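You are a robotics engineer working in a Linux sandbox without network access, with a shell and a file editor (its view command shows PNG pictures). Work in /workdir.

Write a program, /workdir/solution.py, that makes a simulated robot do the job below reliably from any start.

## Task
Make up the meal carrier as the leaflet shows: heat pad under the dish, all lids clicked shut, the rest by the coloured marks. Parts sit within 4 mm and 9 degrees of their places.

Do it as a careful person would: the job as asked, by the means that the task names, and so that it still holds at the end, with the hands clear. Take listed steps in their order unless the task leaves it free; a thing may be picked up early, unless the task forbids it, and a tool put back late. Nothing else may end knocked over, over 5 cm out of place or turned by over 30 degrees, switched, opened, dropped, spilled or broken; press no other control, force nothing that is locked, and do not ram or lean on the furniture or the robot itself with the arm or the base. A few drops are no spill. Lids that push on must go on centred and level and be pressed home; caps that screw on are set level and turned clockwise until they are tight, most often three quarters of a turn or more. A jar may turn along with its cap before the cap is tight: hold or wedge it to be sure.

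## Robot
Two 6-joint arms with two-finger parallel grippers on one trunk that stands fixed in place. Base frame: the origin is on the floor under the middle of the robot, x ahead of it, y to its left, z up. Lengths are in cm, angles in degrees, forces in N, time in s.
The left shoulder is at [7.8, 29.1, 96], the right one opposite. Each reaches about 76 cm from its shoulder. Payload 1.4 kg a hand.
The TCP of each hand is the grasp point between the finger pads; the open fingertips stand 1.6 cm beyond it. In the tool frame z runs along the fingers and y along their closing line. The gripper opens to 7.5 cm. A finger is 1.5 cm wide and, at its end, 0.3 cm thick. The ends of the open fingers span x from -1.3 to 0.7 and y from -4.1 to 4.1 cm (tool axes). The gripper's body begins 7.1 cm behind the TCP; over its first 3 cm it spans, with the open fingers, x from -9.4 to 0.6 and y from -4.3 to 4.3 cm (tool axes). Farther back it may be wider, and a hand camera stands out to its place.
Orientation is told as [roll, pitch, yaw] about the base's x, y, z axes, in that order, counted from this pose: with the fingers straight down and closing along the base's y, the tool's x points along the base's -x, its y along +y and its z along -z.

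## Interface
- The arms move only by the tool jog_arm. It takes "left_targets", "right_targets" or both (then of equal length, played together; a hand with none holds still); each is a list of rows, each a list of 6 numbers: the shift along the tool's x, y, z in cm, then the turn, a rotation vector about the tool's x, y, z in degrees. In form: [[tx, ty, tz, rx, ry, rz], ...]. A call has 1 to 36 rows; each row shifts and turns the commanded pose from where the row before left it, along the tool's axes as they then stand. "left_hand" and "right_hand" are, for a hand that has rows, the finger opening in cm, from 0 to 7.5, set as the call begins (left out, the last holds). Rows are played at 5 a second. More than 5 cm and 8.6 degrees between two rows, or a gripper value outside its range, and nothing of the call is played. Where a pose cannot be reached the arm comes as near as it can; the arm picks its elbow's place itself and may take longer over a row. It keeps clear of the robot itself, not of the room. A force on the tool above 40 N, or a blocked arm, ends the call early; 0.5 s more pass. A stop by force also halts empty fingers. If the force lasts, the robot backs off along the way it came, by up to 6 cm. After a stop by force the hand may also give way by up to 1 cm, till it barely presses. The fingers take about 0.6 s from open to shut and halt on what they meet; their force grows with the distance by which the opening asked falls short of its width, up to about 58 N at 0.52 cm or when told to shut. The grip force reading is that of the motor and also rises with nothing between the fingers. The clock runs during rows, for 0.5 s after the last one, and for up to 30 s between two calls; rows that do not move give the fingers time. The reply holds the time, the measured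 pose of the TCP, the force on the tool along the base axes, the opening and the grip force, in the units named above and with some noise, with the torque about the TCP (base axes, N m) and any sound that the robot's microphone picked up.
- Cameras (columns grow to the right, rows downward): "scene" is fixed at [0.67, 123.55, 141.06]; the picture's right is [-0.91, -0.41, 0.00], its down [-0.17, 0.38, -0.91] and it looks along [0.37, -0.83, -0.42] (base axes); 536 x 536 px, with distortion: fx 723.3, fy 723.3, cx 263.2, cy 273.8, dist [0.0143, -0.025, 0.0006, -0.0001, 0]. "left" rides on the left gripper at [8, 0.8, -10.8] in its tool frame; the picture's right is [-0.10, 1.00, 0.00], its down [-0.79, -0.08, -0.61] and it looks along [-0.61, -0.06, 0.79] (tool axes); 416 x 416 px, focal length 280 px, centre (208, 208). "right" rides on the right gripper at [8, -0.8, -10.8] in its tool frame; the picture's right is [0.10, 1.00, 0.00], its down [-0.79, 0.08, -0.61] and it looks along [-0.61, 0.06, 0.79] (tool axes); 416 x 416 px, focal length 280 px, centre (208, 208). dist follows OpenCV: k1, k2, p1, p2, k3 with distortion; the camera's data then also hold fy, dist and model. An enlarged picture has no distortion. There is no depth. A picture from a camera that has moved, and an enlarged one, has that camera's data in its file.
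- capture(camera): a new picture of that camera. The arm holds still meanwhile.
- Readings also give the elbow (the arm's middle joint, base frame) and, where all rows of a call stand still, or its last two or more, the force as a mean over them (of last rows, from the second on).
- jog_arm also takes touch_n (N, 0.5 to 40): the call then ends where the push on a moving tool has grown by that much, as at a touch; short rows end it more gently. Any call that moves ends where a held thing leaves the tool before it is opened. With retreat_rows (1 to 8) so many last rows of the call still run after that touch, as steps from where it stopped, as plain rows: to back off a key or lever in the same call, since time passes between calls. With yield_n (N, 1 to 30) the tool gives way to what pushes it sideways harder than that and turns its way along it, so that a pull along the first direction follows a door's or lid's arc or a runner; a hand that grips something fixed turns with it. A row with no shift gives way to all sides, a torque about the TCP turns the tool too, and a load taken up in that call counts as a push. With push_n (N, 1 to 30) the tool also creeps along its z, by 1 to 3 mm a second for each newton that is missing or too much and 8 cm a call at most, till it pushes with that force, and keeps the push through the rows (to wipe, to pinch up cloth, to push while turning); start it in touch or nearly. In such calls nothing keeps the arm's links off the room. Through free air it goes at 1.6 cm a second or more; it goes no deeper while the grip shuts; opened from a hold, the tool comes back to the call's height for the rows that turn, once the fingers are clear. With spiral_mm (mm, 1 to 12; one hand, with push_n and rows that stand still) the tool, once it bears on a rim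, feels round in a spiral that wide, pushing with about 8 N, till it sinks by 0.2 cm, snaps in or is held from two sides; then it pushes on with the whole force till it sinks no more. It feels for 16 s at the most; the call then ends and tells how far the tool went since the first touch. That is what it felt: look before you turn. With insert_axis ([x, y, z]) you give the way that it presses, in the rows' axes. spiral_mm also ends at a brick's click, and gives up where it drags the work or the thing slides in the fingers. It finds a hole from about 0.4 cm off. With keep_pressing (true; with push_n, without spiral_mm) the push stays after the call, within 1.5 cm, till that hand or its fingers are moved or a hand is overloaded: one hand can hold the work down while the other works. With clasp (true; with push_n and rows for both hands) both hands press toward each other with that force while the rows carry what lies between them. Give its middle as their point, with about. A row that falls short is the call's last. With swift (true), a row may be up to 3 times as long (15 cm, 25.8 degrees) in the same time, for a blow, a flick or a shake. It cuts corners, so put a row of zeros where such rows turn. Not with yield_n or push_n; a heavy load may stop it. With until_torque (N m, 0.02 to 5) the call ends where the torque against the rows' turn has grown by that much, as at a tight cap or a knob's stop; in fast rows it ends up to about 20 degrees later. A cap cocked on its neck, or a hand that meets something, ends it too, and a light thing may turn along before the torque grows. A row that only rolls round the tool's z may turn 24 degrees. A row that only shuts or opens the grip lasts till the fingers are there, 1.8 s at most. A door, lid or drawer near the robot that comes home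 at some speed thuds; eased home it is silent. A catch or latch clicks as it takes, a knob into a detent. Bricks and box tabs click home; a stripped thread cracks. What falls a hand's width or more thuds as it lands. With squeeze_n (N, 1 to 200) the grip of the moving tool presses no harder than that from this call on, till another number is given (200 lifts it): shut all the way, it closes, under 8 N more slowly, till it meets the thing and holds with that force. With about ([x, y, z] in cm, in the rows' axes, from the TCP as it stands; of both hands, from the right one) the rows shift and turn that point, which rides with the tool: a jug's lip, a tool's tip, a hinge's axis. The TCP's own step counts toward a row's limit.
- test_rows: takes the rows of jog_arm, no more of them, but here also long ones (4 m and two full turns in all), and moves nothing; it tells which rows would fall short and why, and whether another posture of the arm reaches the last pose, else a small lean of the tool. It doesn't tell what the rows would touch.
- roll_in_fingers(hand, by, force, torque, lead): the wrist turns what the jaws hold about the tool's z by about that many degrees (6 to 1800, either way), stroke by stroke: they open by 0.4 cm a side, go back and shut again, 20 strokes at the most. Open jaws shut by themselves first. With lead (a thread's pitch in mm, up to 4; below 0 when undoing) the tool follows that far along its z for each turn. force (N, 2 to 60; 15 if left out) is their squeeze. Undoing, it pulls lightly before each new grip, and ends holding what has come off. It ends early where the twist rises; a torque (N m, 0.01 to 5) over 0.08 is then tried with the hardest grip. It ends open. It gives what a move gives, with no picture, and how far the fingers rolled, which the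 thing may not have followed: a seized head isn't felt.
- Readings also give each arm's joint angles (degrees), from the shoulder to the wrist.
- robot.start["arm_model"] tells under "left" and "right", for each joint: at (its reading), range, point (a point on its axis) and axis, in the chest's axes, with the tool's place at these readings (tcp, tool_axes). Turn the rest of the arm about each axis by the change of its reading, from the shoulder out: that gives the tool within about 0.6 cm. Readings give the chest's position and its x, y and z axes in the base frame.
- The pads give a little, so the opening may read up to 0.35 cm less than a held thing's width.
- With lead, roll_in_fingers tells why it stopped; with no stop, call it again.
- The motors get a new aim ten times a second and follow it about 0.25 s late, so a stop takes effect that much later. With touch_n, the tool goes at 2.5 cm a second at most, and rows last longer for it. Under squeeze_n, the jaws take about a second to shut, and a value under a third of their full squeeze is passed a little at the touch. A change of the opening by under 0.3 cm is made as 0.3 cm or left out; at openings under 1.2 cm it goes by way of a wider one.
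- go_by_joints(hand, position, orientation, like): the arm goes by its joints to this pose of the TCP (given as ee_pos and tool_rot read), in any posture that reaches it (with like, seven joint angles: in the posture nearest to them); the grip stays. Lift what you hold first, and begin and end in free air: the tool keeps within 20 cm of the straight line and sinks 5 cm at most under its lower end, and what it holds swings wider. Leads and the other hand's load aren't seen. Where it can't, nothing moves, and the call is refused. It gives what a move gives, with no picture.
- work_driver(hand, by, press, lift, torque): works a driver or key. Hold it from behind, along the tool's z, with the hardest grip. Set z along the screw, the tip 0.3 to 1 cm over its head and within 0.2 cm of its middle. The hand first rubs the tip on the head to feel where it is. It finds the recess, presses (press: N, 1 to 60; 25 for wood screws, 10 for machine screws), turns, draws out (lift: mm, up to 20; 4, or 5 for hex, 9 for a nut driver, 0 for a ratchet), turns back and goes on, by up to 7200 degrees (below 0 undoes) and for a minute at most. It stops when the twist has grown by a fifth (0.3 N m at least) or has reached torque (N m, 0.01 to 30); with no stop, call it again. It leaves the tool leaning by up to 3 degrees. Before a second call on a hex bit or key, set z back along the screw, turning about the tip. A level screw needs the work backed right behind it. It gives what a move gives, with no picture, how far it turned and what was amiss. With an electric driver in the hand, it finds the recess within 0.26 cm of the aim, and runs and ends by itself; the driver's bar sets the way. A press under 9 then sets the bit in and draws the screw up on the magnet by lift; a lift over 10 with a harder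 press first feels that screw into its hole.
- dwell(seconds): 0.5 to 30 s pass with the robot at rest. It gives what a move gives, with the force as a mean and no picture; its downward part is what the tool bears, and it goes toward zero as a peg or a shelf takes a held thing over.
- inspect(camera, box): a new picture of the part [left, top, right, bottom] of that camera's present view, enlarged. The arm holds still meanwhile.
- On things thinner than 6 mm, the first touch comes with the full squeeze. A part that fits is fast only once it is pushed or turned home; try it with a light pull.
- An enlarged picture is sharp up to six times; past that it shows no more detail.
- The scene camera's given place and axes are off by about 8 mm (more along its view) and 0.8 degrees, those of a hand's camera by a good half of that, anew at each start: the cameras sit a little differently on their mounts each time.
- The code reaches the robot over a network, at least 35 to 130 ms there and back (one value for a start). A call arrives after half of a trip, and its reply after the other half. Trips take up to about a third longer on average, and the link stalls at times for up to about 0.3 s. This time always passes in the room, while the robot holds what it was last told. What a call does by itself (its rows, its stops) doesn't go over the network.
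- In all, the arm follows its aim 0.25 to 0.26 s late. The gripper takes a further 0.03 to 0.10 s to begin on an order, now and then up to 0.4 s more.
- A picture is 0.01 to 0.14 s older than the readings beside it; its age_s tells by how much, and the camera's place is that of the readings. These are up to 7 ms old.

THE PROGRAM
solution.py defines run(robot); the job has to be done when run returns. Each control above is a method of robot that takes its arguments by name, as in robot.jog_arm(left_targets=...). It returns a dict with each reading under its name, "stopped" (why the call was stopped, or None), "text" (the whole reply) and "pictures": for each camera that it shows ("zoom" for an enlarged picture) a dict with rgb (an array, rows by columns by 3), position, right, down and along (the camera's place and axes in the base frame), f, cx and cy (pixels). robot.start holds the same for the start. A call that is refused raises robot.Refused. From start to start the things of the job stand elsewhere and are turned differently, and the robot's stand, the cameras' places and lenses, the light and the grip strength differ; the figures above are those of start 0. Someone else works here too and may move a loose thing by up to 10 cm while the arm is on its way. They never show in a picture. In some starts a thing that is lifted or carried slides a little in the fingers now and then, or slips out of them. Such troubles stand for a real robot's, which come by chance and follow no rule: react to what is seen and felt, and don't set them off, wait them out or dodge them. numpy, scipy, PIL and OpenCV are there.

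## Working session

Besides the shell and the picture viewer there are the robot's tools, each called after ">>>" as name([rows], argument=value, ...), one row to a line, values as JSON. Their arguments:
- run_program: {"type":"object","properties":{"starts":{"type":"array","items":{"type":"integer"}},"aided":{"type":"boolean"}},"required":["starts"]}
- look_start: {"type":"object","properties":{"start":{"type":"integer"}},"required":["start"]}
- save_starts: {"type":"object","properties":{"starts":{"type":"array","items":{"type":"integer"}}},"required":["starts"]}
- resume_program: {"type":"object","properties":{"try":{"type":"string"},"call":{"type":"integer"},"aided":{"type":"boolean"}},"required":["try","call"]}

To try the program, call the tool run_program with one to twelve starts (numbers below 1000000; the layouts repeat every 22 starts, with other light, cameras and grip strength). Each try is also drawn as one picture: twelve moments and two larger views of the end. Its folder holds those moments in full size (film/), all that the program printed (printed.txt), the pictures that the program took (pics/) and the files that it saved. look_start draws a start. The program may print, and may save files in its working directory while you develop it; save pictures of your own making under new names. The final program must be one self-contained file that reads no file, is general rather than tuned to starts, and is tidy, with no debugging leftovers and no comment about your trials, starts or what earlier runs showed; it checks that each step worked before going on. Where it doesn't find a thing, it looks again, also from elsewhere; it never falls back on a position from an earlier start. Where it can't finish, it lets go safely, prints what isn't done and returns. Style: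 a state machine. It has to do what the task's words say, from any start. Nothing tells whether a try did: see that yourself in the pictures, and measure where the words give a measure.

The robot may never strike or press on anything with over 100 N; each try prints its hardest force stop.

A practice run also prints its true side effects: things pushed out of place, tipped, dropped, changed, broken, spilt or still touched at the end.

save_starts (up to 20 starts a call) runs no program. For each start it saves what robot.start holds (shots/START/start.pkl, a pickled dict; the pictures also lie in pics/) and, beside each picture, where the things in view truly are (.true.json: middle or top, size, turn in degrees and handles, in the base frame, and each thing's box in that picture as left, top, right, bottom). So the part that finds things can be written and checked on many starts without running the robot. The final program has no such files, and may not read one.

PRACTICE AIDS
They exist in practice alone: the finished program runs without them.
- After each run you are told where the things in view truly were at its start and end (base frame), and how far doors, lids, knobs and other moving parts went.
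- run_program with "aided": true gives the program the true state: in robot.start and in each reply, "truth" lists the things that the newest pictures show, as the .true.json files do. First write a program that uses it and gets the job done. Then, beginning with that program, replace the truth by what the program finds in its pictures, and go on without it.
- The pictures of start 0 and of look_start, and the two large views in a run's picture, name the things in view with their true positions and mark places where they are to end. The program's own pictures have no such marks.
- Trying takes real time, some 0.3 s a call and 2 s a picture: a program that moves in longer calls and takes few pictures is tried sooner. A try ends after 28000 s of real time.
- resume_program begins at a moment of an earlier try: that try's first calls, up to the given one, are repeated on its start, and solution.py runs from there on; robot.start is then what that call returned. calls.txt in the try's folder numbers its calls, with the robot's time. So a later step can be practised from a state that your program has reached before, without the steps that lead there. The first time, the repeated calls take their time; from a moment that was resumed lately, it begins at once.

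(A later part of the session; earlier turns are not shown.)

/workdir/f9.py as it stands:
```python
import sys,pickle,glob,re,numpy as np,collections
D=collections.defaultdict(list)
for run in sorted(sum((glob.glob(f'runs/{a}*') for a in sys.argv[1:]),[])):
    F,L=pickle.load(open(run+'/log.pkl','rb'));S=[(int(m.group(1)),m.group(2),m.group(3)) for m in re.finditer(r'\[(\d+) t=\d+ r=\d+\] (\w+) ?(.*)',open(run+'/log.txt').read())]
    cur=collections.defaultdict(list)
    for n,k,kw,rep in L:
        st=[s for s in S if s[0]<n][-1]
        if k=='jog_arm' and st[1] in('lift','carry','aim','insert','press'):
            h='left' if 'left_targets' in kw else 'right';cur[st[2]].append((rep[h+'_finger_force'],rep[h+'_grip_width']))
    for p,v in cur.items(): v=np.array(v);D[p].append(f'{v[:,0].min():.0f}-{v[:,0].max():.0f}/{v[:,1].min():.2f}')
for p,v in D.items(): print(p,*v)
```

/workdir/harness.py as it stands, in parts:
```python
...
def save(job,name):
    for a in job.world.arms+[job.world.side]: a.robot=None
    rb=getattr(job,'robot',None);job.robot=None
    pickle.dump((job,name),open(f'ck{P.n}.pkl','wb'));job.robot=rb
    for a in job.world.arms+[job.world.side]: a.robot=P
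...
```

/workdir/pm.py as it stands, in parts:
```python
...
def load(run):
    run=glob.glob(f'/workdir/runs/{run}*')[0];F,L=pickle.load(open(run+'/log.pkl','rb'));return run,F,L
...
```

>>> run_program(starts=[22,23,24,25,26,27,28,29,30,31,44,45])

```text
start 22: the program ran to its end; ended at 1284 s after 709 calls; force stops 0; side effects: none; picture: runs/027_start22/film.png
truly, at the start (base frame, cm): meal carrier middle [51.8, 5.4, 77.8], turned -91.0 degrees; heat pad middle [64.5, 34.6, 77.2], turned -88.0 degrees; dinner dish middle [43.8, 33.9, 78.7], turned -88.0 degrees; finger roll middle [62.3, 46.9, 78.4], turned -88.0 degrees; easy grip fork middle [46.7, 48.7, 77.4], turned 2.0 degrees; easy grip spoon middle [46.9, 43.5, 77.4], turned 2.0 degrees; soup pot middle [48.9, -27.6, 78.9], turned -91.0 degrees; pea pot middle [48.8, -35.9, 78.9], turned -91.0 degrees; custard pot middle [49.0, -19.3, 78.9], turned -91.0 degrees; feeding cup middle [57.1, -36.0, 80.4], turned -91.0 degrees; drinking straw middle [64.5, -36.8, 83.1], turned -91.0 degrees; butter portion middle [56.5, -18.7, 77.3], turned -91.0 degrees; jam portion middle [63.3, -18.8, 77.3], turned -91.0 degrees; little salt pot middle [60.4, -23.0, 78.6], turned -91.0 degrees; little pepper pot middle [64.6, -26.0, 78.6], turned -91.0 degrees; diet peg middle [64.6, -31.3, 78.3], turned -91.0 degrees
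truly, at the end (base frame, cm): meal carrier middle [51.8, 5.4, 77.8], turned -91.0 degrees; dinner dish middle [51.0, 15.7, 80.5], turned -90.0 degrees; finger roll middle [50.9, 4.7, 80.4], turned -91.0 degrees; easy grip fork middle [42.0, 14.2, 79.8], turned -90.0 degrees; easy grip spoon middle [41.9, -3.4, 79.8], turned -90.0 degrees; soup pot middle [60.9, 18.6, 79.9], turned -36.0 degrees; pea pot middle [60.8, 10.5, 79.9], turned -28.0 degrees; custard pot middle [60.6, 2.5, 79.9], turned -76.0 degrees; feeding cup middle [60.5, -7.2, 81.0], turned -68.0 degrees; drinking straw middle [60.5, -7.1, 84.2], turned -60.0 degrees; butter portion middle [53.5, -2.8, 79.7], turned -101.0 degrees; jam portion middle [48.0, -2.7, 79.7], turned -93.0 degrees; little salt pot middle [54.5, -9.5, 80.2], turned -97.0 degrees; little pepper pot middle [50.9, -9.3, 80.2], turned -72.0 degrees; diet peg middle [46.8, -9.3, 79.7], turned -64.0 degrees; dish lid middle [51.0, 15.7, 83.6], turned 90.0 degrees
END 709 1283.8 1553 tries 11111231111111111111 not done 0 []

start 23: the program ran to its end; ended at 1440 s after 724 calls; force stops 0; side effects: none; picture: runs/027_start23/film.png
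truly, at the start (base frame, cm): meal carrier middle [48.2, 16.0, 77.8], turned -91.0 degrees; heat pad middle [60.3, 43.7, 77.2], turned -91.0 degrees; dinner dish middle [39.6, 44.1, 78.7], turned -91.0 degrees; finger roll middle [58.7, 56.1, 78.4], turned -91.0 degrees; easy grip fork middle [43.2, 58.8, 77.4], turned -1.0 degrees; easy grip spoon middle [43.2, 53.6, 77.4], turned -1.0 degrees; soup pot middle [45.4, -17.0, 78.9], turned -91.0 degrees; pea pot middle [45.3, -25.3, 78.9], turned -91.0 degrees; custard pot middle [45.5, -8.7, 78.9], turned -91.0 degrees; feeding cup middle [53.6, -25.4, 80.4], turned -91.0 degrees; drinking straw middle [61.0, -26.2, 83.1], turned -91.0 degrees; butter portion middle [53.0, -8.1, 77.3], turned -91.0 degrees; jam portion middle [59.8, -8.2, 77.3], turned -91.0 degrees; little salt pot middle [56.9, -12.3, 78.6], turned -91.0 degrees; little pepper pot middle [61.0, -15.4, 78.6], turned -91.0 degrees; diet peg middle [61.1, -20.7, 78.3], turned -91.0 degrees
truly, at the end (base frame, cm): meal carrier middle [48.2, 16.0, 77.8], turned -91.0 degrees; dinner dish middle [47.4, 26.2, 80.5], turned -91.0 degrees; finger roll middle [47.3, 15.5, 80.4], turned -90.0 degrees; easy grip fork middle [38.5, 24.8, 79.8], turned -90.0 degrees; easy grip spoon middle [38.3, 7.3, 79.8], turned -91.0 degrees; soup pot middle [57.2, 29.5, 79.9], turned -38.0 degrees; pea pot middle [57.1, 21.2, 79.9], turned -32.0 degrees; custard pot middle [57.0, 13.1, 79.9], turned -68.0 degrees; feeding cup middle [56.9, 3.5, 81.0], turned -51.0 degrees; drinking straw middle [56.9, 3.6, 84.3], turned -72.0 degrees; butter portion middle [50.0, 7.8, 79.7], turned -72.0 degrees; jam portion middle [44.4, 7.9, 79.7], turned -80.0 degrees; little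 salt pot middle [51.0, 1.2, 80.2], turned -108.0 degrees; little pepper pot middle [47.1, 1.2, 80.2], turned -70.0 degrees; diet peg middle [43.3, 1.3, 79.7], turned -72.0 degrees; dish lid middle [47.4, 26.2, 83.6], turned 89.0 degrees
END 724 1440.0 1692 tries 11111211311111111111 not done 0 []

start 24: the program ran to its end; ended at 1178 s after 643 calls; force stops 0; side effects: none; picture: runs/027_start24/film.png
truly, at the start (base frame, cm): meal carrier middle [48.2, 8.9, 77.8], turned -91.0 degrees; heat pad middle [60.3, 36.6, 77.2], turned -91.0 degrees; dinner dish middle [39.6, 37.0, 78.7], turned -91.0 degrees; finger roll middle [58.7, 49.0, 78.4], turned -91.0 degrees; easy grip fork middle [43.3, 51.7, 77.4], turned -1.0 degrees; easy grip spoon middle [43.2, 46.5, 77.4], turned -1.0 degrees; soup pot middle [45.4, -24.1, 78.9], turned -91.0 degrees; pea pot middle [45.3, -32.4, 78.9], turned -91.0 degrees; custard pot middle [45.5, -15.8, 78.9], turned -91.0 degrees; feeding cup middle [53.6, -32.5, 80.4], turned -91.0 degrees; drinking straw middle [61.0, -33.3, 83.1], turned -91.0 degrees; butter portion middle [53.0, -15.2, 77.3], turned -91.0 degrees; jam portion middle [59.8, -15.3, 77.3], turned -91.0 degrees; little salt pot middle [56.9, -19.4, 78.6], turned -91.0 degrees; little pepper pot middle [61.0, -22.5, 78.6], turned -91.0 degrees; dish lid middle [50.9, 36.9, 77.8], turned -91.0 degrees
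truly, at the end (base frame, cm): meal carrier middle [48.3, 8.9, 77.8], turned -91.0 degrees; heat pad middle [47.3, 19.2, 77.4], turned 89.0 degrees; dinner dish middle [47.6, 19.1, 80.5], turned -91.0 degrees; finger roll middle [47.4, 8.3, 80.4], turned -91.0 degrees; easy grip fork middle [38.7, 17.8, 79.8], turned -91.0 degrees; easy grip spoon middle [38.5, 0.1, 79.8], turned -91.0 degrees; soup pot middle [57.3, 22.2, 79.9], turned -127.0 degrees; pea pot middle [57.3, 14.1, 79.9], turned -20.0 degrees; custard pot middle [57.2, 6.0, 79.9], turned -67.0 degrees; feeding cup middle [57.0, -3.6, 81.0], turned -55.0 degrees; drinking straw middle [56.9, -3.6, 84.2], turned -60.0 degrees; butter portion middle [50.1, 0.8, 79.7], turned -84.0 degrees; jam portion middle [44.5, 0.8, 79.7], turned -87.0 degrees; little salt pot middle [51.2, -5.8, 80.2], turned -95.0 degrees; little pepper pot middle [47.4, -5.8, 80.2], turned -77.0 degrees; diet peg middle [43.4, -5.7, 79.7], turned -83.0 degrees
END 643 1178.0 1479 tries 11111211121111111111 not done 0 []

start 25: the program ran to its end; ended at 1289 s after 692 calls; force stops 0; side effects: none; picture: runs/027_start25/film.png
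truly, at the start (base frame, cm): meal carrier middle [51.8, 5.4, 77.8], turned -91.0 degrees; heat pad middle [63.8, 33.1, 77.2], turned -91.0 degrees; dinner dish middle [43.1, 33.5, 78.7], turned -91.0 degrees; finger roll middle [62.3, 45.5, 78.4], turned -91.0 degrees; easy grip fork middle [46.8, 48.2, 77.4], turned -1.0 degrees; easy grip spoon middle [46.7, 43.0, 77.4], turned -1.0 degrees; soup pot middle [48.9, -27.6, 78.9], turned -91.0 degrees; pea pot middle [48.8, -35.9, 78.9], turned -91.0 degrees; custard pot middle [49.0, -19.3, 78.9], turned -91.0 degrees; feeding cup middle [57.1, -36.0, 80.4], turned -91.0 degrees; drinking straw middle [64.5, -36.8, 83.1], turned -91.0 degrees; butter portion middle [56.5, -18.7, 77.3], turned -91.0 degrees; jam portion middle [63.3, -18.8, 77.3], turned -91.0 degrees; little salt pot middle [60.4, -23.0, 78.6], turned -91.0 degrees; little pepper pot middle [64.6, -26.0, 78.6], turned -91.0 degrees; diet peg middle [64.6, -31.3, 78.3], turned -91.0 degrees
truly, at the end (base frame, cm): meal carrier middle [51.8, 5.4, 77.8], turned -91.0 degrees; dinner dish middle [51.1, 15.6, 80.5], turned -91.0 degrees; finger roll middle [50.7, 4.7, 80.4], turned -91.0 degrees; easy grip fork middle [42.2, 14.2, 79.8], turned -90.0 degrees; easy grip spoon middle [42.0, -3.4, 79.8], turned -91.0 degrees; soup pot middle [60.8, 18.7, 79.9], turned -29.0 degrees; pea pot middle [60.8, 10.5, 79.9], turned -36.0 degrees; custard pot middle [60.7, 2.4, 79.9], turned -83.0 degrees; feeding cup middle [60.6, -7.2, 81.0], turned -59.0 degrees; drinking straw middle [60.6, -7.2, 84.2], turned -59.0 degrees; butter portion middle [53.6, -2.8, 79.7], turned -99.0 degrees; jam portion middle [47.9, -2.8, 79.7], turned -97.0 degrees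; little salt pot middle [54.7, -9.3, 80.2], turned -92.0 degrees; little pepper pot middle [50.8, -9.4, 80.2], turned -78.0 degrees; diet peg middle [46.8, -9.3, 79.7], turned -67.0 degrees; dish lid middle [51.1, 15.6, 83.6], turned 90.0 degrees
END 692 1288.5 1531 tries 11111221112111111111 not done 0 []

start 26: the program ran to its end; ended at 1059 s after 573 calls; force stops 0; side effects: none; picture: runs/027_start26/film.png
truly, at the start (base frame, cm): meal carrier middle [48.2, 16.0, 77.8], turned -91.0 degrees; heat pad middle [60.3, 43.7, 77.2], turned -91.0 degrees; dinner dish middle [39.6, 44.1, 78.7], turned -91.0 degrees; finger roll middle [58.7, 56.1, 78.4], turned -91.0 degrees; easy grip fork middle [43.3, 58.8, 77.4], turned -1.0 degrees; easy grip spoon middle [43.2, 53.6, 77.4], turned -1.0 degrees; soup pot middle [45.4, -17.0, 78.9], turned -91.0 degrees; pea pot middle [45.3, -25.3, 78.9], turned -91.0 degrees; custard pot middle [45.5, -8.7, 78.9], turned -91.0 degrees; feeding cup middle [53.6, -25.4, 80.4], turned -91.0 degrees; drinking straw middle [61.0, -26.2, 83.1], turned -91.0 degrees; butter portion middle [53.0, -8.1, 77.3], turned -91.0 degrees; jam portion middle [59.8, -8.2, 77.3], turned -91.0 degrees; little salt pot middle [56.9, -12.3, 78.6], turned -91.0 degrees; little pepper pot middle [61.0, -15.4, 78.6], turned -91.0 degrees; diet peg middle [61.1, -20.7, 78.3], turned -91.0 degrees
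truly, at the end (base frame, cm): meal carrier middle [48.2, 16.0, 77.8], turned -91.0 degrees; dinner dish middle [47.5, 26.2, 80.5], turned -91.0 degrees; finger roll middle [47.2, 15.4, 80.4], turned -91.0 degrees; easy grip fork middle [38.5, 24.8, 79.8], turned -90.0 degrees; easy grip spoon middle [38.4, 7.2, 79.8], turned -91.0 degrees; soup pot middle [57.3, 29.4, 79.9], turned -41.0 degrees; pea pot middle [57.3, 21.3, 79.9], turned -38.0 degrees; custard pot middle [57.1, 13.0, 79.9], turned -75.0 degrees; feeding cup middle [57.0, 3.4, 81.0], turned -58.0 degrees; drinking straw middle [56.9, 3.5, 84.3], turned -58.0 degrees; butter portion middle [50.0, 7.8, 79.7], turned -96.0 degrees; jam portion middle [44.4, 7.9, 79.7], turned -92.0 degrees; little salt pot middle [51.0, 1.3, 80.2], turned -108.0 degrees; little pepper pot middle [47.3, 1.3, 80.2], turned -56.0 degrees; diet peg middle [43.2, 1.3, 79.7], turned -53.0 degrees; dish lid middle [47.5, 26.2, 83.6], turned 90.0 degrees
END 573 1058.9 1341 tries 11111211111111111111 not done 0 []

start 27: the program ran to its end; ended at 1208 s after 645 calls; force stops 0; side effects: none; picture: runs/027_start27/film.png
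truly, at the start (base frame, cm): meal carrier middle [48.2, 8.9, 77.8], turned -91.0 degrees; heat pad middle [60.3, 36.6, 77.2], turned -91.0 degrees; dinner dish middle [39.6, 37.0, 78.7], turned -91.0 degrees; finger roll middle [58.7, 49.0, 78.4], turned -91.0 degrees; easy grip fork middle [43.3, 51.7, 77.4], turned -1.0 degrees; easy grip spoon middle [43.2, 46.5, 77.4], turned -1.0 degrees; soup pot middle [45.4, -24.1, 78.9], turned -91.0 degrees; pea pot middle [45.3, -32.4, 78.9], turned -91.0 degrees; custard pot middle [45.5, -15.8, 78.9], turned -91.0 degrees; feeding cup middle [53.6, -32.5, 80.4], turned -91.0 degrees; drinking straw middle [61.0, -33.3, 83.1], turned -91.0 degrees; butter portion middle [53.0, -15.2, 77.3], turned -91.0 degrees; jam portion middle [59.8, -15.3, 77.3], turned -91.0 degrees; little salt pot middle [56.9, -19.4, 78.6], turned -91.0 degrees; little pepper pot middle [61.0, -22.5, 78.6], turned -91.0 degrees; dish lid middle [50.9, 36.9, 77.8], turned -91.0 degrees
truly, at the end (base frame, cm): meal carrier middle [48.2, 8.9, 77.8], turned -91.0 degrees; dinner dish middle [47.5, 19.1, 80.5], turned -91.0 degrees; finger roll middle [47.1, 8.4, 80.4], turned -91.0 degrees; easy grip fork middle [38.7, 17.7, 79.8], turned -91.0 degrees; easy grip spoon middle [38.1, 0.4, 79.8], turned -91.0 degrees; soup pot middle [57.2, 22.3, 79.9], turned -58.0 degrees; pea pot middle [57.3, 14.2, 79.9], turned -40.0 degrees; custard pot middle [57.1, 6.0, 79.9], turned -67.0 degrees; feeding cup middle [57.0, -3.7, 81.0], turned -59.0 degrees; drinking straw middle [57.0, -3.6, 84.2], turned -53.0 degrees; butter portion middle [50.0, 0.8, 79.7], turned -87.0 degrees; jam portion middle [44.5, 0.8, 79.7], turned -87.0 degrees; little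 salt pot middle [51.1, -5.8, 80.2], turned -107.0 degrees; little pepper pot middle [47.3, -5.8, 80.2], turned -71.0 degrees; diet peg middle [43.3, -5.8, 79.7], turned -64.0 degrees; dish lid middle [47.5, 19.1, 83.6], turned 90.0 degrees
END 645 1208.2 1498 tries 11111211111111111121 not done 0 []

start 28: the program ran to its end; ended at 1183 s after 645 calls; force stops 0; side effects: none; picture: runs/027_start28/film.png
truly, at the start (base frame, cm): meal carrier middle [51.8, 5.4, 77.8], turned -91.0 degrees; heat pad middle [63.8, 33.1, 77.2], turned -91.0 degrees; dinner dish middle [43.1, 33.5, 78.7], turned -91.0 degrees; finger roll middle [62.3, 45.5, 78.4], turned -91.0 degrees; easy grip fork middle [46.8, 48.2, 77.4], turned -1.0 degrees; easy grip spoon middle [46.7, 43.0, 77.4], turned -1.0 degrees; soup pot middle [48.9, -27.6, 78.9], turned -91.0 degrees; pea pot middle [48.8, -35.9, 78.9], turned -91.0 degrees; custard pot middle [49.0, -19.3, 78.9], turned -91.0 degrees; feeding cup middle [57.1, -36.0, 80.4], turned -91.0 degrees; drinking straw middle [64.5, -36.8, 83.1], turned -91.0 degrees; butter portion middle [56.5, -18.7, 77.3], turned -91.0 degrees; jam portion middle [63.3, -18.8, 77.3], turned -91.0 degrees; little salt pot middle [60.4, -23.0, 78.6], turned -91.0 degrees; little pepper pot middle [64.6, -26.0, 78.6], turned -91.0 degrees; diet peg middle [64.6, -31.3, 78.3], turned -91.0 degrees
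truly, at the end (base frame, cm): meal carrier middle [51.8, 5.4, 77.8], turned -91.0 degrees; dinner dish middle [51.1, 15.7, 80.5], turned -91.0 degrees; finger roll middle [50.9, 4.6, 80.4], turned -90.0 degrees; easy grip fork middle [42.2, 14.3, 79.8], turned -90.0 degrees; easy grip spoon middle [41.9, -3.4, 79.8], turned -91.0 degrees; soup pot middle [60.9, 18.7, 79.9], turned -39.0 degrees; pea pot middle [60.6, 10.7, 79.9], turned -36.0 degrees; custard pot middle [60.6, 2.4, 79.9], turned -81.0 degrees; feeding cup middle [60.5, -7.2, 81.0], turned -63.0 degrees; drinking straw middle [60.5, -7.1, 84.2], turned -69.0 degrees; butter portion middle [53.6, -2.8, 79.7], turned -99.0 degrees; jam portion middle [48.0, -2.7, 79.7], turned -101.0 degrees; little salt pot middle [54.7, -9.4, 80.2], turned -94.0 degrees; little pepper pot middle [50.8, -9.4, 80.2], turned -69.0 degrees; diet peg middle [46.9, -9.3, 79.7], turned -62.0 degrees; dish lid middle [51.1, 15.7, 83.6], turned 89.0 degrees
END 645 1182.8 1458 tries 21111221121111111111 not done 0 []

start 29: the program ran to its end; ended at 1302 s after 708 calls; force stops 0; side effects: mc roll broken; picture: runs/027_start29/film.png
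truly, at the start (base frame, cm): meal carrier middle [48.2, 8.9, 77.8], turned -91.0 degrees; heat pad middle [60.3, 36.6, 77.2], turned -91.0 degrees; dinner dish middle [39.6, 37.0, 78.7], turned -91.0 degrees; finger roll middle [58.7, 49.0, 78.4], turned -91.0 degrees; easy grip fork middle [43.3, 51.7, 77.4], turned -1.0 degrees; easy grip spoon middle [43.2, 46.5, 77.4], turned -1.0 degrees; soup pot middle [45.4, -24.1, 78.9], turned -91.0 degrees; pea pot middle [45.3, -32.4, 78.9], turned -91.0 degrees; custard pot middle [45.5, -15.8, 78.9], turned -91.0 degrees; feeding cup middle [53.6, -32.5, 80.4], turned -91.0 degrees; drinking straw middle [61.0, -33.3, 83.1], turned -91.0 degrees; butter portion middle [53.0, -15.2, 77.3], turned -91.0 degrees; jam portion middle [59.8, -15.3, 77.3], turned -91.0 degrees; little salt pot middle [56.9, -19.4, 78.6], turned -91.0 degrees; little pepper pot middle [61.0, -22.5, 78.6], turned -91.0 degrees; diet peg middle [61.1, -27.8, 78.3], turned -91.0 degrees
truly, at the end (base frame, cm): meal carrier middle [48.2, 8.9, 77.8], turned -91.0 degrees; dinner dish middle [47.5, 19.1, 80.5], turned -91.0 degrees; finger roll middle [47.3, 8.1, 80.4], turned -89.0 degrees; easy grip fork middle [38.6, 17.9, 79.8], turned -90.0 degrees; easy grip spoon middle [38.3, 0.2, 79.8], turned -91.0 degrees; soup pot middle [57.4, 22.4, 79.9], turned -39.0 degrees; pea pot middle [57.3, 14.1, 79.9], turned -39.0 degrees; custard pot middle [57.2, 6.0, 79.9], turned -61.0 degrees; feeding cup middle [57.0, -3.6, 81.0], turned -64.0 degrees; drinking straw middle [57.0, -3.5, 84.2], turned -68.0 degrees; butter portion middle [50.0, 0.8, 79.7], turned -85.0 degrees; jam portion middle [44.4, 0.8, 79.7], turned -99.0 degrees; little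 salt pot middle [51.1, -5.8, 80.2], turned -97.0 degrees; little pepper pot middle [47.3, -5.8, 80.2], turned -68.0 degrees; diet peg middle [43.2, -5.8, 79.7], turned -71.0 degrees; dish lid middle [47.5, 19.1, 83.6], turned 89.0 degrees
END 708 1302.3 1527 tries 11111221112111411111 not done 0 []

start 30: the program ran to its end; ended at 1112 s after 593 calls; force stops 0; side effects: none; picture: runs/027_start30/film.png
truly, at the start (base frame, cm): meal carrier middle [51.8, 5.4, 77.8], turned -91.0 degrees; heat pad middle [63.8, 33.1, 77.2], turned -91.0 degrees; dinner dish middle [43.1, 33.5, 78.7], turned -91.0 degrees; finger roll middle [62.2, 45.5, 78.4], turned -91.0 degrees; easy grip fork middle [46.8, 48.2, 77.4], turned -1.0 degrees; easy grip spoon middle [46.7, 43.0, 77.4], turned -1.0 degrees; soup pot middle [48.9, -27.6, 78.9], turned -91.0 degrees; pea pot middle [48.8, -35.9, 78.9], turned -91.0 degrees; custard pot middle [49.0, -19.3, 78.9], turned -91.0 degrees; feeding cup middle [57.1, -36.0, 80.4], turned -91.0 degrees; drinking straw middle [64.5, -36.8, 83.1], turned -91.0 degrees; butter portion middle [56.5, -18.7, 77.3], turned -91.0 degrees; jam portion middle [63.3, -18.8, 77.3], turned -91.0 degrees; little salt pot middle [60.4, -22.9, 78.6], turned -91.0 degrees; little pepper pot middle [64.6, -26.0, 78.6], turned -91.0 degrees; diet peg middle [64.6, -31.3, 78.3], turned -91.0 degrees
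truly, at the end (base frame, cm): meal carrier middle [51.8, 5.4, 77.8], turned -91.0 degrees; dinner dish middle [51.1, 15.6, 80.5], turned -91.0 degrees; finger roll middle [50.8, 4.7, 80.4], turned -91.0 degrees; easy grip fork middle [42.2, 14.2, 79.8], turned -90.0 degrees; easy grip spoon middle [42.0, -3.5, 79.8], turned -91.0 degrees; soup pot middle [60.7, 18.7, 79.9], turned -30.0 degrees; pea pot middle [60.7, 10.6, 79.9], turned -43.0 degrees; custard pot middle [60.5, 2.3, 79.9], turned -91.0 degrees; feeding cup middle [60.6, -7.2, 81.0], turned -60.0 degrees; drinking straw middle [60.5, -7.1, 84.3], turned -66.0 degrees; butter portion middle [53.6, -2.8, 79.7], turned -99.0 degrees; jam portion middle [48.0, -2.7, 79.7], turned -102.0 degrees; little salt pot middle [54.6, -9.4, 80.2], turned -94.0 degrees; little pepper pot middle [50.9, -9.3, 80.2], turned -62.0 degrees; diet peg middle [46.8, -9.3, 79.7], turned -57.0 degrees; dish lid middle [51.1, 15.6, 83.6], turned 89.0 degrees
END 593 1111.5 1375 tries 11111221111111111111 not done 0 []

start 31: the program ran to its end; ended at 117 s after 66 calls; force stops 0; side effects: none; picture: runs/027_start31/film.png
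truly, at the start (base frame, cm): meal carrier middle [48.2, 8.9, 77.8], turned -91.0 degrees; heat pad middle [60.3, 36.6, 77.2], turned -91.0 degrees; dinner dish middle [39.6, 37.0, 78.7], turned -91.0 degrees; finger roll middle [58.7, 49.0, 78.4], turned -91.0 degrees; easy grip fork middle [43.3, 51.7, 77.4], turned -1.0 degrees; easy grip spoon middle [43.2, 46.5, 77.4], turned -1.0 degrees; soup pot middle [45.4, -24.1, 78.9], turned -91.0 degrees; pea pot middle [45.3, -32.4, 78.9], turned -91.0 degrees; custard pot middle [45.5, -15.8, 78.9], turned -91.0 degrees; feeding cup middle [53.6, -32.5, 80.4], turned -91.0 degrees; drinking straw middle [61.0, -33.3, 83.1], turned -91.0 degrees; butter portion middle [53.0, -15.2, 77.3], turned -91.0 degrees; jam portion middle [59.8, -15.3, 77.3], turned -91.0 degrees; little salt pot middle [56.9, -19.4, 78.6], turned -91.0 degrees; little pepper pot middle [61.0, -22.5, 78.6], turned -91.0 degrees; dish lid middle [50.9, 36.9, 77.8], turned -91.0 degrees
truly, at the end (base frame, cm): meal carrier middle [48.2, 8.9, 77.8], turned -91.0 degrees; heat pad middle [60.3, 36.6, 77.2], turned -91.0 degrees; dinner dish middle [39.6, 37.0, 78.7], turned -91.0 degrees; finger roll middle [58.7, 49.0, 78.4], turned -91.0 degrees; easy grip fork middle [43.3, 51.7, 77.4], turned -1.0 degrees; easy grip spoon middle [43.2, 46.5, 77.4], turned -1.0 degrees; soup pot middle [45.4, -24.1, 78.9], turned -91.0 degrees; pea pot middle [45.3, -32.4, 78.9], turned -91.0 degrees; custard pot middle [45.5, -15.8, 78.9], turned -91.0 degrees; feeding cup middle [53.6, -32.5, 80.4], turned -91.0 degrees; drinking straw middle [61.0, -33.3, 83.1], turned -91.0 degrees; butter portion middle [53.0, -15.2, 77.3], turned -91.0 degrees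; jam portion middle [59.8, -15.3, 77.3], turned -91.0 degrees; little salt pot middle [56.9, -19.4, 78.6], turned -91.0 degrees; little pepper pot middle [61.0, -22.5, 78.6], turned -91.0 degrees; dish lid middle [50.9, 36.9, 77.8], turned -91.0 degrees
END 66 116.2 136 tries 00000000000000000000 not done 20 ['UNFINISHED the scene camera does not show the carrier']

start 44: the program ran to its end; ended at 1406 s after 779 calls; force stops 0; side effects: none; picture: runs/027_start44/film.png
truly, at the start (base frame, cm): meal carrier middle [51.8, 5.4, 77.8], turned -91.0 degrees; heat pad middle [64.5, 34.6, 77.2], turned -88.0 degrees; dinner dish middle [43.8, 33.9, 78.7], turned -88.0 degrees; finger roll middle [62.3, 46.9, 78.4], turned -88.0 degrees; easy grip fork middle [46.7, 48.7, 77.4], turned 2.0 degrees; easy grip spoon middle [46.9, 43.5, 77.4], turned 2.0 degrees; soup pot middle [48.9, -27.6, 78.9], turned -91.0 degrees; pea pot middle [48.8, -35.9, 78.9], turned -91.0 degrees; custard pot middle [49.0, -19.3, 78.9], turned -91.0 degrees; feeding cup middle [57.1, -36.0, 80.4], turned -91.0 degrees; drinking straw middle [64.5, -36.8, 83.1], turned -91.0 degrees; butter portion middle [56.5, -18.7, 77.3], turned -91.0 degrees; jam portion middle [63.3, -18.8, 77.3], turned -91.0 degrees; little salt pot middle [60.4, -23.0, 78.6], turned -91.0 degrees; little pepper pot middle [64.6, -26.0, 78.6], turned -91.0 degrees; diet peg middle [64.6, -31.3, 78.3], turned -91.0 degrees
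truly, at the end (base frame, cm): meal carrier middle [51.8, 5.5, 77.8], turned -91.0 degrees; dinner dish middle [51.1, 15.7, 80.5], turned -91.0 degrees; finger roll middle [50.9, 4.7, 80.4], turned -91.0 degrees; easy grip fork middle [42.5, 14.2, 79.8], turned -91.0 degrees; easy grip spoon middle [41.9, -3.2, 79.8], turned -91.0 degrees; soup pot middle [60.9, 18.8, 79.9], turned -36.0 degrees; pea pot middle [60.8, 10.6, 79.9], turned -39.0 degrees; custard pot middle [60.7, 2.5, 79.9], turned -83.0 degrees; feeding cup middle [60.5, -7.1, 81.0], turned -65.0 degrees; drinking straw middle [60.5, -7.0, 84.2], turned -72.0 degrees; butter portion middle [53.5, -2.7, 79.7], turned -92.0 degrees; jam portion middle [48.0, -2.6, 79.7], turned -88.0 degrees; little salt pot middle [54.6, -9.2, 80.2], turned -106.0 degrees; little pepper pot middle [50.9, -9.2, 80.2], turned -58.0 degrees; diet peg middle [46.8, -9.2, 79.7], turned -60.0 degrees; dish lid middle [51.1, 15.7, 83.6], turned 89.0 degrees
END 779 1406.5 1700 tries 11211221111111111112 not done 0 []

start 45: the program ran to its end; ended at 1124 s after 601 calls; force stops 0; side effects: none; picture: runs/027_start45/film.png
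truly, at the start (base frame, cm): meal carrier middle [48.2, 16.0, 77.8], turned -91.0 degrees; heat pad middle [60.3, 43.7, 77.2], turned -91.0 degrees; dinner dish middle [39.6, 44.1, 78.7], turned -91.0 degrees; finger roll middle [58.7, 56.1, 78.4], turned -91.0 degrees; easy grip fork middle [43.2, 58.8, 77.4], turned -1.0 degrees; easy grip spoon middle [43.2, 53.6, 77.4], turned -1.0 degrees; soup pot middle [45.4, -17.0, 78.9], turned -91.0 degrees; pea pot middle [45.3, -25.3, 78.9], turned -91.0 degrees; custard pot middle [45.5, -8.7, 78.9], turned -91.0 degrees; feeding cup middle [53.6, -25.4, 80.4], turned -91.0 degrees; drinking straw middle [61.0, -26.2, 83.1], turned -91.0 degrees; butter portion middle [53.0, -8.1, 77.3], turned -91.0 degrees; jam portion middle [59.8, -8.2, 77.3], turned -91.0 degrees; little salt pot middle [56.9, -12.3, 78.6], turned -91.0 degrees; little pepper pot middle [61.0, -15.4, 78.6], turned -91.0 degrees; diet peg middle [61.1, -20.7, 78.3], turned -91.0 degrees
truly, at the end (base frame, cm): meal carrier middle [48.2, 16.0, 77.8], turned -91.0 degrees; dinner dish middle [47.5, 26.2, 80.5], turned -91.0 degrees; finger roll middle [47.3, 15.3, 80.4], turned -91.0 degrees; easy grip fork middle [38.6, 24.8, 79.8], turned -90.0 degrees; easy grip spoon middle [38.2, 7.4, 79.8], turned -91.0 degrees; soup pot middle [57.3, 29.4, 79.9], turned -39.0 degrees; pea pot middle [57.2, 21.2, 79.9], turned -29.0 degrees; custard pot middle [56.9, 12.9, 79.9], turned -57.0 degrees; feeding cup middle [57.0, 3.5, 81.0], turned -62.0 degrees; drinking straw middle [57.0, 3.4, 84.3], turned -70.0 degrees; butter portion middle [50.0, 7.7, 79.7], turned -70.0 degrees; jam portion middle [44.4, 7.9, 79.7], turned -90.0 degrees; little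 salt pot middle [51.1, 1.3, 80.2], turned -109.0 degrees; little pepper pot middle [47.3, 1.3, 80.2], turned -63.0 degrees; diet peg middle [43.3, 1.3, 79.7], turned -62.0 degrees; dish lid middle [47.5, 26.2, 83.6], turned 89.0 degrees
END 601 1124.4 1417 tries 11111211111111111111 not done 0 []
```

```bash
cd /workdir && tail -12 runs/027_start31/log.txt | cut -c1-150; ls runs/027_start31/pics | tail -6; n=$(grep -n "== roll try 1" runs/027_start29/log.txt | cut -d: -f1); m=$(grep -n "== peg try 1" runs/027_start29/log.txt | cut -d: -f1); sed -n "$n,${m}p" runs/027_start29/log.txt | sed -E 's/ sag.*//; s/ r=[0-9]+//; s/ +/ /g; s/([ \[-])0\./\1./g' | cut -c1-130; python3 f9.py 027 | grep -E "roll|straw"
```

```text
[0 t=0 r=0] survey 
   fit@24 carrier 283/289 d [-0.22  0.15 -0.36  0.31  0.31  0.03] 
   fit@57 carrier 407/419 d [-0.43  0.08 -0.42 -0.15  0.39  0.17] 
   fit@59 carrier 107/109 d [-0.24  0.01 -0.12 -0.07  0.18  0.14] 
   fit@63 carrier 480/539 d [-0.35  0.12 -0.28 -0.29  0.17  0.22] 
   fit@65 carrier 113/1062 d [-3.72 -3.52  2.64 -3.28 -2.45 -3.97] 
   fit@66 carrier 557/1274 d [-1.03 -0.83  0.54 -0.47 -0.71  0.49] 
UNFINISHED the scene camera does not show the carrier
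END 66 116.2 136 tries 00000000000000000000 not done 20
079_right.json
079_right.png
082_zoom.json
082_zoom.png
083_zoom.json
083_zoom.png
== roll try 1 left cost 1.79 tilt 25 twist 0 lean 0 depth 1.2
[483 t=908] approach roll
 fit@485 roll 93/93 d [-.02 .02 -. .01 -.03 -.08] at [ 9.97 40.3 -3.27] lean .0
[485 t=913] grasp roll
 settle 0 calls [-.05 -.02 -.08] -> [-.02 -.01 -.08 .13 .34 . ]
 ! 488 stopped in row 1 (left hand): the held thing left the tool; the commanded pose is now the measured one ['stopped in row 1 (
 INTERRUPTED stopped in row 1 (left hand): the held thing left the tool; the commanded pose is now the measured one
[491 t=921] recover roll
[492 t=923] back_out roll
 rise 3.91 -> [-.14 -.04 3.38] F [8. 2. 1.] w 4.33
[493 t=925] carry roll
[494 t=933] aim roll
 fit@495 roll 10/103 d [-.27 .06 -.1 1.22 6.06 -1.52] at [-1.25 -.74 1.76] lean 6.3
 fit@495 roll 14/109 d [-.23 .11 -.26 2.12 -.64 -1.79] at [-1.22 -.69 1.6 ] lean 2.2
[496 t=933] back_out roll
 rise .50 -> [-.05 -.02 .47] F [ 4. -2. .] w 4.33
[497 t=935] carry roll
[498 t=938] aim roll
 fit@499 roll 15/106 d [ .17 -. -.04 .28 -4.23 -1.2 ] at [-1.23 -.53 1.49] lean 3.8
 fit@499 roll 11/106 d [ .15 -.01 -.09 .64 -4.03 -1.14] at [-1.26 -.53 1.44] lean 3.7
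[500 t=938] back_out roll
 rise .50 -> [ .12 -.06 .63] F [ . -1. -1.] w 4.33
[501 t=940] carry roll
[502 t=942] aim roll
 fit@503 roll 15/111 d [-.09 -.03 -.35 .27 -4.87 .56] at [-1.01 -.62 1.5 ] lean 5.1
 fit@503 roll 14/114 d [-.1 .01 -.38 .38 -6.04 1.75] at [-1.03 -.58 1.47] lean 6.3
[504 t=942] back_out roll
 rise .50 -> [ .04 -. .41] F [ 1. -1. -1.] w 4.33
[505 t=945] carry roll
[506 t=947] aim roll
 fit@507 roll 10/104 d [ .16 -.01 -.17 -.11 2.05 .4 ] at [-.75 -.6 1.57] lean 1.9
 fit@507 roll 13/102 d [ .05 -.08 -.32 1.48 5.58 -3.18] at [-.86 -.67 1.42] lean 5.6
[508 t=947] back_out roll
 rise .50 -> [-.08 .03 .48] F [ . -. .] w 4.33
[509 t=950] carry roll
[510 t=952] aim roll
 fit@511 roll 14/105 d [ .07 -.01 -.16 1.56 -.52 -4.66] at [-.68 -.74 1.73] lean 1.6
 fit@511 roll 13/104 d [ .1 -.02 -.11 1.78 -.35 -4.97] at [-.65 -.75 1.77] lean 1.8
[512 t=952] back_out roll
 rise .50 -> [-.01 -.02 .64] F [ 3. -1. -.] w 4.33
[513 t=955] put_back roll
 creep from [ .07 -.11 1.6 ] to [.36 .02 .81] z -2.01 F [-8. -2. -.]
 creep from [.36 .02 1.56] to [.25 .12 .3 ] z -3.26 F [3. 1. 1.]
[516 t=968] let_go roll
 rise 5.00 -> [-.2 -.13 4.28] F [10. 4. 1.] w 6.72
[518 t=972] lost roll
[518 t=972] find roll
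== roll try 2 left cost 1.87 tilt 25 twist 0 lean 0 depth 1.2
[530 t=992] approach roll
 fit@532 roll 46/94 d [-.03 .04 -.01 -.01 -.01 -4.16] at [10.58 40.69 -3.33] lean .1
[532 t=996] lost roll
[532 t=996] find roll
== roll try 3 left cost 1.87 tilt 25 twist 0 lean 0 depth 1.2
[544 t=1017] approach roll
 fit@546 roll 43/94 d [ .17 .03 .01 -.02 -.03 -3.62] at [10.82 40.66 -3.34] lean .1
[546 t=1020] lost roll
[546 t=1020] find roll
== roll try 4 left cost 1.87 tilt 25 twist 0 lean 0 depth 1.2
[558 t=1042] approach roll
 fit@560 roll 51/94 d [-.07 .09 .01 -.01 -.03 -3.13] at [10.59 40.71 -3.35] lean .1
[560 t=1045] grasp roll
 settle 2 calls [-.06 -.05 -.4 ] -> [-.03 -.01 -.15 -.05 .62 .29]
[565 t=1054] lift roll
 fit@567 roll 51/63 d [ .43 -.04 -.12 -.25 -4.24 .18] at [10.47 40.53 -1.96] lean 3.1
[567 t=1056] carry roll
[569 t=1065] aim roll
 fit@570 roll 85/119 d [-.48 .16 .27 4.41 4.1 -.98] at [-1.29 -.76 2.54] lean 5.2
 settle 4 calls [ .29 .06 -2.54] -> [ . . -.53 .25 -.4 -.02]
[575 t=1072] insert roll
 creep from [-.2 .13 .8 ] to [ .05 -.03 .03] z -1.32 F [ 2. -1. -.]
[577 t=1076] release roll
 rise 4.40 -> [-.26 .08 4.08] F [-1. -. -.] w 5.86
[579 t=1080] check roll
 fit@580 roll 60/126 d [ .14 -.22 -.15 -. .12 .64] at [-.86 -.92 -1.35] lean .1
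 fit@580 roll 69/120 d [ .14 -.18 -.13 .09 -1.88 1.66] at [-.81 -.91 -1.46] lean .9
== peg try 1 right cost 1.08 tilt 25 twist 0 lean 0 depth 1.6
straw 43-44/0.70 39-40/0.69 9-12/0.73 40-41/0.68 31-32/0.69 44-44/0.69 41-42/0.68 22-22/0.70 5-6/0.75 22-23/0.70 26-28/0.69
roll 2-4/4.32 3-4/4.21 4-4/4.27 3-4/4.25 3-4/4.26 2-4/4.26 1-2/4.29 0-2/4.15 2-3/4.26 3-4/4.31 3-4/4.20
```

```bash
cd /workdir && cat > g1.py <<'E'
import sys,pickle,glob,re
run=glob.glob(f'runs/{sys.argv[1]}*')[0];a,b=int(sys.argv[2]),int(sys.argv[3])
F,L=pickle.load(open(run+'/log.pkl','rb'))
for n,k,kw,rep in L:
    if a<=n<=b and k not in('capture','inspect'):
        h='left' if 'left_targets' in kw or kw.get('hand')=='left' else 'right'
        print(n,k[:3],len(kw.get(h+'_targets',[])),{x:y for x,y in kw.items() if x.endswith('_hand') or x=='squeeze_n'},rep['time_s'],rep[h+'_ee_pos'],'w',rep[h+'_grip_width'],'f',rep[h+'_finger_force'],rep[h+'_ft_force'],(rep['stopped'] or '')[:60])
E
python3 g1.py 027_start29 486 497; python3 g1.py 027_start29 513 518; for s in 22 23 24 28 30; do n=$(grep -m1 "grasp roll" runs/027_start$s/log.txt | sed -E 's/\[([0-9]+) .*/\1/'); m=$(grep -m1 "aim roll" runs/027_start$s/log.txt | sed -E 's/\[([0-9]+) .*/\1/'); echo $s; python3 g1.py 027_start$s $n $m | grep -A5 squeeze | cut -c1-120 | sed -E 's/\[[^]]*\]//g' | tr '\n' ';'; echo; done; python3 -c "
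from PIL import Image
import glob
fs=sorted(glob.glob('runs/027_start31/pics/08*zoom.png'))
im=Image.new('RGB',(1500,1000))
for i,f in enumerate(fs+['runs/027_start31/pics/000_scene.png']): im.paste(Image.open(f).resize((500,500),Image.LANCZOS),(500*i,0))
import pickle,cv2
for i,c in enumerate((485,495,532)): im.paste(Image.fromarray(cv2.imdecode(pickle.load(open(f'runs/027_start29/v{c}.pkl','rb'))['rgb'],1)).resize((500,500)),(500*i,500))
im.save('pics/m.png')"
```

```text
486 jog 11 {} 915.6 [58.37, 49.03, 79.1] w 6.79 f 0.1 [0.8, -0.1, -0.6] 
487 jog 1 {'squeeze_n': 4, 'left_hand': 4.3} 917.7 [58.36, 49.06, 79.1] w 4.36 f 2.2 [0.9, -1.5, 0.1] 
488 jog 1 {'squeeze_n': 4, 'left_hand': 4.3} 918.2 [58.36, 49.06, 79.1] w 4.04 f 4.0 [1.6, 0.3, 0.7] stopped in row 1 (left hand): the held thing left the tool; 
489 jog 2 {} 919.7 [58.21, 48.95, 79.46] w 4.33 f 0.0 [-5.7, -2.3, -2.5] 
490 jog 2 {} 920.6 [58.03, 48.87, 80.15] w 4.33 f 0.1 [-1.9, -1.4, -4.1] 
491 go_ 0 {} 921.4 [57.94, 48.79, 80.09] w 4.33 f 0.0 [0.8, -0.3, -0.5] 
492 jog 3 {} 922.6 [57.94, 48.79, 80.09] w 4.33 f 0.1 [0.4, 0.1, -0.4] 
493 jog 9 {} 924.9 [57.75, 48.9, 83.5] w 4.33 f 0.1 [7.7, 1.6, 0.9] 
494 jog 35 {} 932.7 [47.09, 8.31, 84.44] w 4.33 f 0.1 [3.9, -1.3, 0.0] 
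497 jog 6 {} 935.1 [47.02, 8.3, 84.93] w 4.33 f 0.0 [4.4, -1.5, 0.5] 
513 jog 6 {} 954.6 [47.29, 8.35, 85.11] w 4.33 f 0.1 [3.4, -1.4, -0.1] 
514 jog 36 {} 962.6 [58.41, 48.93, 81.15] w 4.33 f 0.0 [1.8, 1.9, 0.5] 
515 jog 9 {} 964.9 [58.75, 48.9, 80.35] w 4.33 f 0.2 [-8.1, -2.4, -0.1] 
516 jog 9 {} 967.8 [58.67, 48.98, 79.1] w 4.13 f 1.4 [2.7, 1.2, 0.7] 
517 jog 3 {'left_hand': 6.7} 969.0 [58.67, 48.98, 79.09] w 6.72 f 0.1 [-2.1, -0.8, -1.1] 
518 jog 11 {} 971.7 [58.45, 48.85, 83.42] w 6.72 f 0.1 [10.5, 3.9, 1.2] 
22
553 jog 1 {'squeeze_n': 4, 'left_hand': 4.3} 1014.0  w 4.38 f 2.0  ;554 jog 1 {'squeeze_n': 4, 'left_hand': 4.3} 1015.1  w 4.32 f 2.7  stopped in row;555 jog 2 {} 1016.1  w 4.32 f 3.2  ;556 jog 2 {} 1017.1  w 4.32 f 2.4  ;557 go_ 0 {} 1017.9  w 4.32 f 3.8  ;558 jog 3 {} 1019.0  w 4.32 f 3.9  ;559 jog 9 {} 1021.4  w 4.32 f 3.0  ;
23
575 jog 1 {'squeeze_n': 4, 'left_hand': 4.3} 1171.5  w 4.2 f 3.6  stopped in row ;576 jog 2 {} 1172.5  w 4.21 f 3.7  ;577 jog 2 {} 1173.6  w 4.21 f 3.4  ;578 go_ 0 {} 1174.4  w 4.21 f 4.1  ;579 jog 3 {} 1175.7  w 4.21 f 3.5  ;580 jog 9 {} 1178.1  w 4.21 f 3.6  ;
24
474 jog 1 {'squeeze_n': 4, 'left_hand': 4.3} 884.4  w 4.3 f 5.3  ;475 jog 1 {'squeeze_n': 4, 'left_hand': 4.3} 885.2  w 4.27 f 4.1  stopped in row 1 ;476 jog 2 {} 886.2  w 4.27 f 3.8  ;477 jog 2 {} 887.2  w 4.27 f 4.2  ;478 go_ 0 {} 888.0  w 4.27 f 3.9  ;479 jog 3 {} 889.1  w 4.27 f 4.2  ;480 jog 10 {} 891.7  w 4.27 f 4.4  ;
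28
498 jog 1 {'squeeze_n': 4, 'left_hand': 4.3} 920.1  w 4.45 f 1.8  ;499 jog 1 {'squeeze_n': 4, 'left_hand': 4.3} 921.2  w 4.41 f 0.9  stopped in row 1 (;500 jog 2 {} 922.8  w 4.07 f 6.0  ;501 jog 2 {} 924.3  w 4.26 f 0.2  ;502 jog 2 {} 925.2  w 4.29 f 1.4  ;503 go_ 0 {} 926.0  w 4.29 f 0.7  ;504 jog 3 {} 927.2  w 4.29 f 1.3  ;
30
450 jog 1 {'squeeze_n': 4, 'left_hand': 4.3} 858.1  w 4.29 f 3.0  ;451 jog 1 {'squeeze_n': 4, 'left_hand': 4.3} 858.5  w 4.26 f 2.8  stopped in row 1 (;452 jog 2 {} 859.5  w 4.26 f 2.5  ;453 jog 2 {} 860.4  w 4.26 f 2.5  ;454 jog 2 {} 861.5  w 4.26 f 3.1  ;455 go_ 0 {} 862.3  w 4.26 f 2.6  ;456 jog 3 {} 863.5  w 4.26 f 2.9  ;
```

View /workdir/pics/m.png

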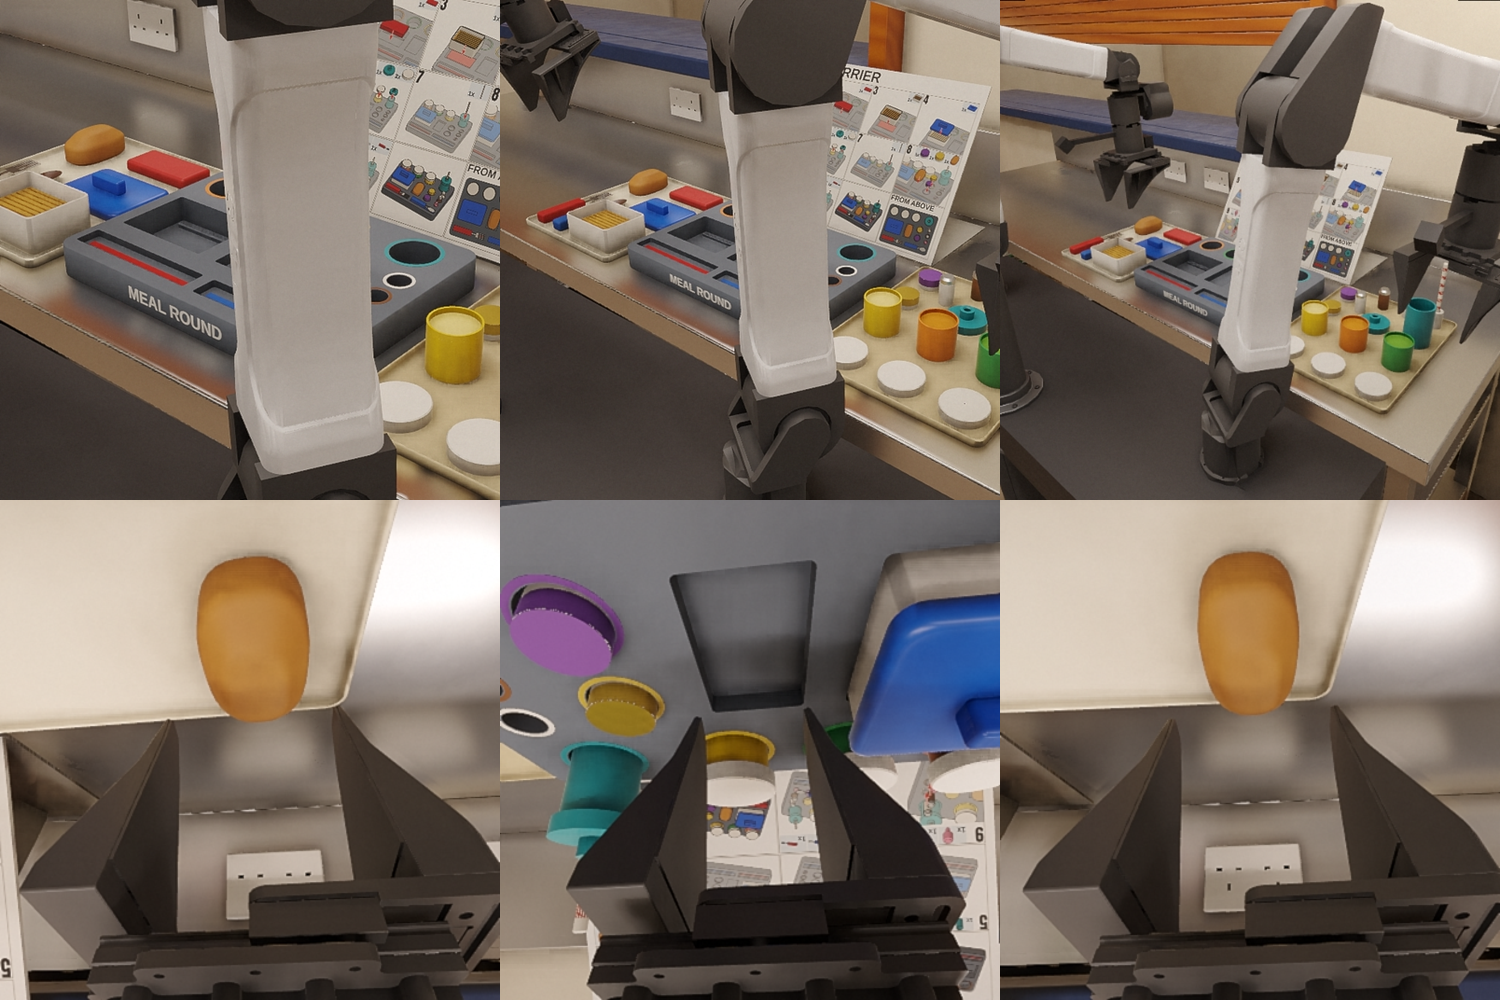

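>>> save_starts(starts=[31,32,33,34,35,36,37,38,39,40,41,42,43,46,47,48,49,50,51,52])

```text
shots/31: start.pkl, pics/000_scene.true.json, pics/000_right.true.json, pics/000_left.true.json
shots/32: start.pkl, pics/000_scene.true.json, pics/000_right.true.json, pics/000_left.true.json
shots/33: start.pkl, pics/000_scene.true.json, pics/000_right.true.json, pics/000_left.true.json
shots/34: start.pkl, pics/000_scene.true.json, pics/000_right.true.json, pics/000_left.true.json
shots/35: start.pkl, pics/000_scene.true.json, pics/000_right.true.json, pics/000_left.true.json
shots/36: start.pkl, pics/000_scene.true.json, pics/000_right.true.json, pics/000_left.true.json
shots/37: start.pkl, pics/000_scene.true.json, pics/000_right.true.json, pics/000_left.true.json
shots/38: start.pkl, pics/000_scene.true.json, pics/000_right.true.json, pics/000_left.true.json
shots/39: start.pkl, pics/000_scene.true.json, pics/000_right.true.json, pics/000_left.true.json
shots/40: start.pkl, pics/000_scene.true.json, pics/000_right.true.json, pics/000_left.true.json
shots/41: start.pkl, pics/000_scene.true.json, pics/000_right.true.json, pics/000_left.true.json
shots/42: start.pkl, pics/000_scene.true.json, pics/000_right.true.json, pics/000_left.true.json
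shots/43: start.pkl, pics/000_scene.true.json, pics/000_right.true.json, pics/000_left.true.json
shots/46: start.pkl, pics/000_scene.true.json, pics/000_right.true.json, pics/000_left.true.json
shots/47: start.pkl, pics/000_scene.true.json, pics/000_right.true.json, pics/000_left.true.json
shots/48: start.pkl, pics/000_scene.true.json, pics/000_right.true.json, pics/000_left.true.json
shots/49: start.pkl, pics/000_scene.true.json, pics/000_right.true.json, pics/000_left.true.json
shots/50: start.pkl, pics/000_scene.true.json, pics/000_right.true.json, pics/000_left.true.json
shots/51: start.pkl, pics/000_scene.true.json, pics/000_right.true.json, pics/000_left.true.json
shots/52: start.pkl, pics/000_scene.true.json, pics/000_right.true.json, pics/000_left.true.json
```

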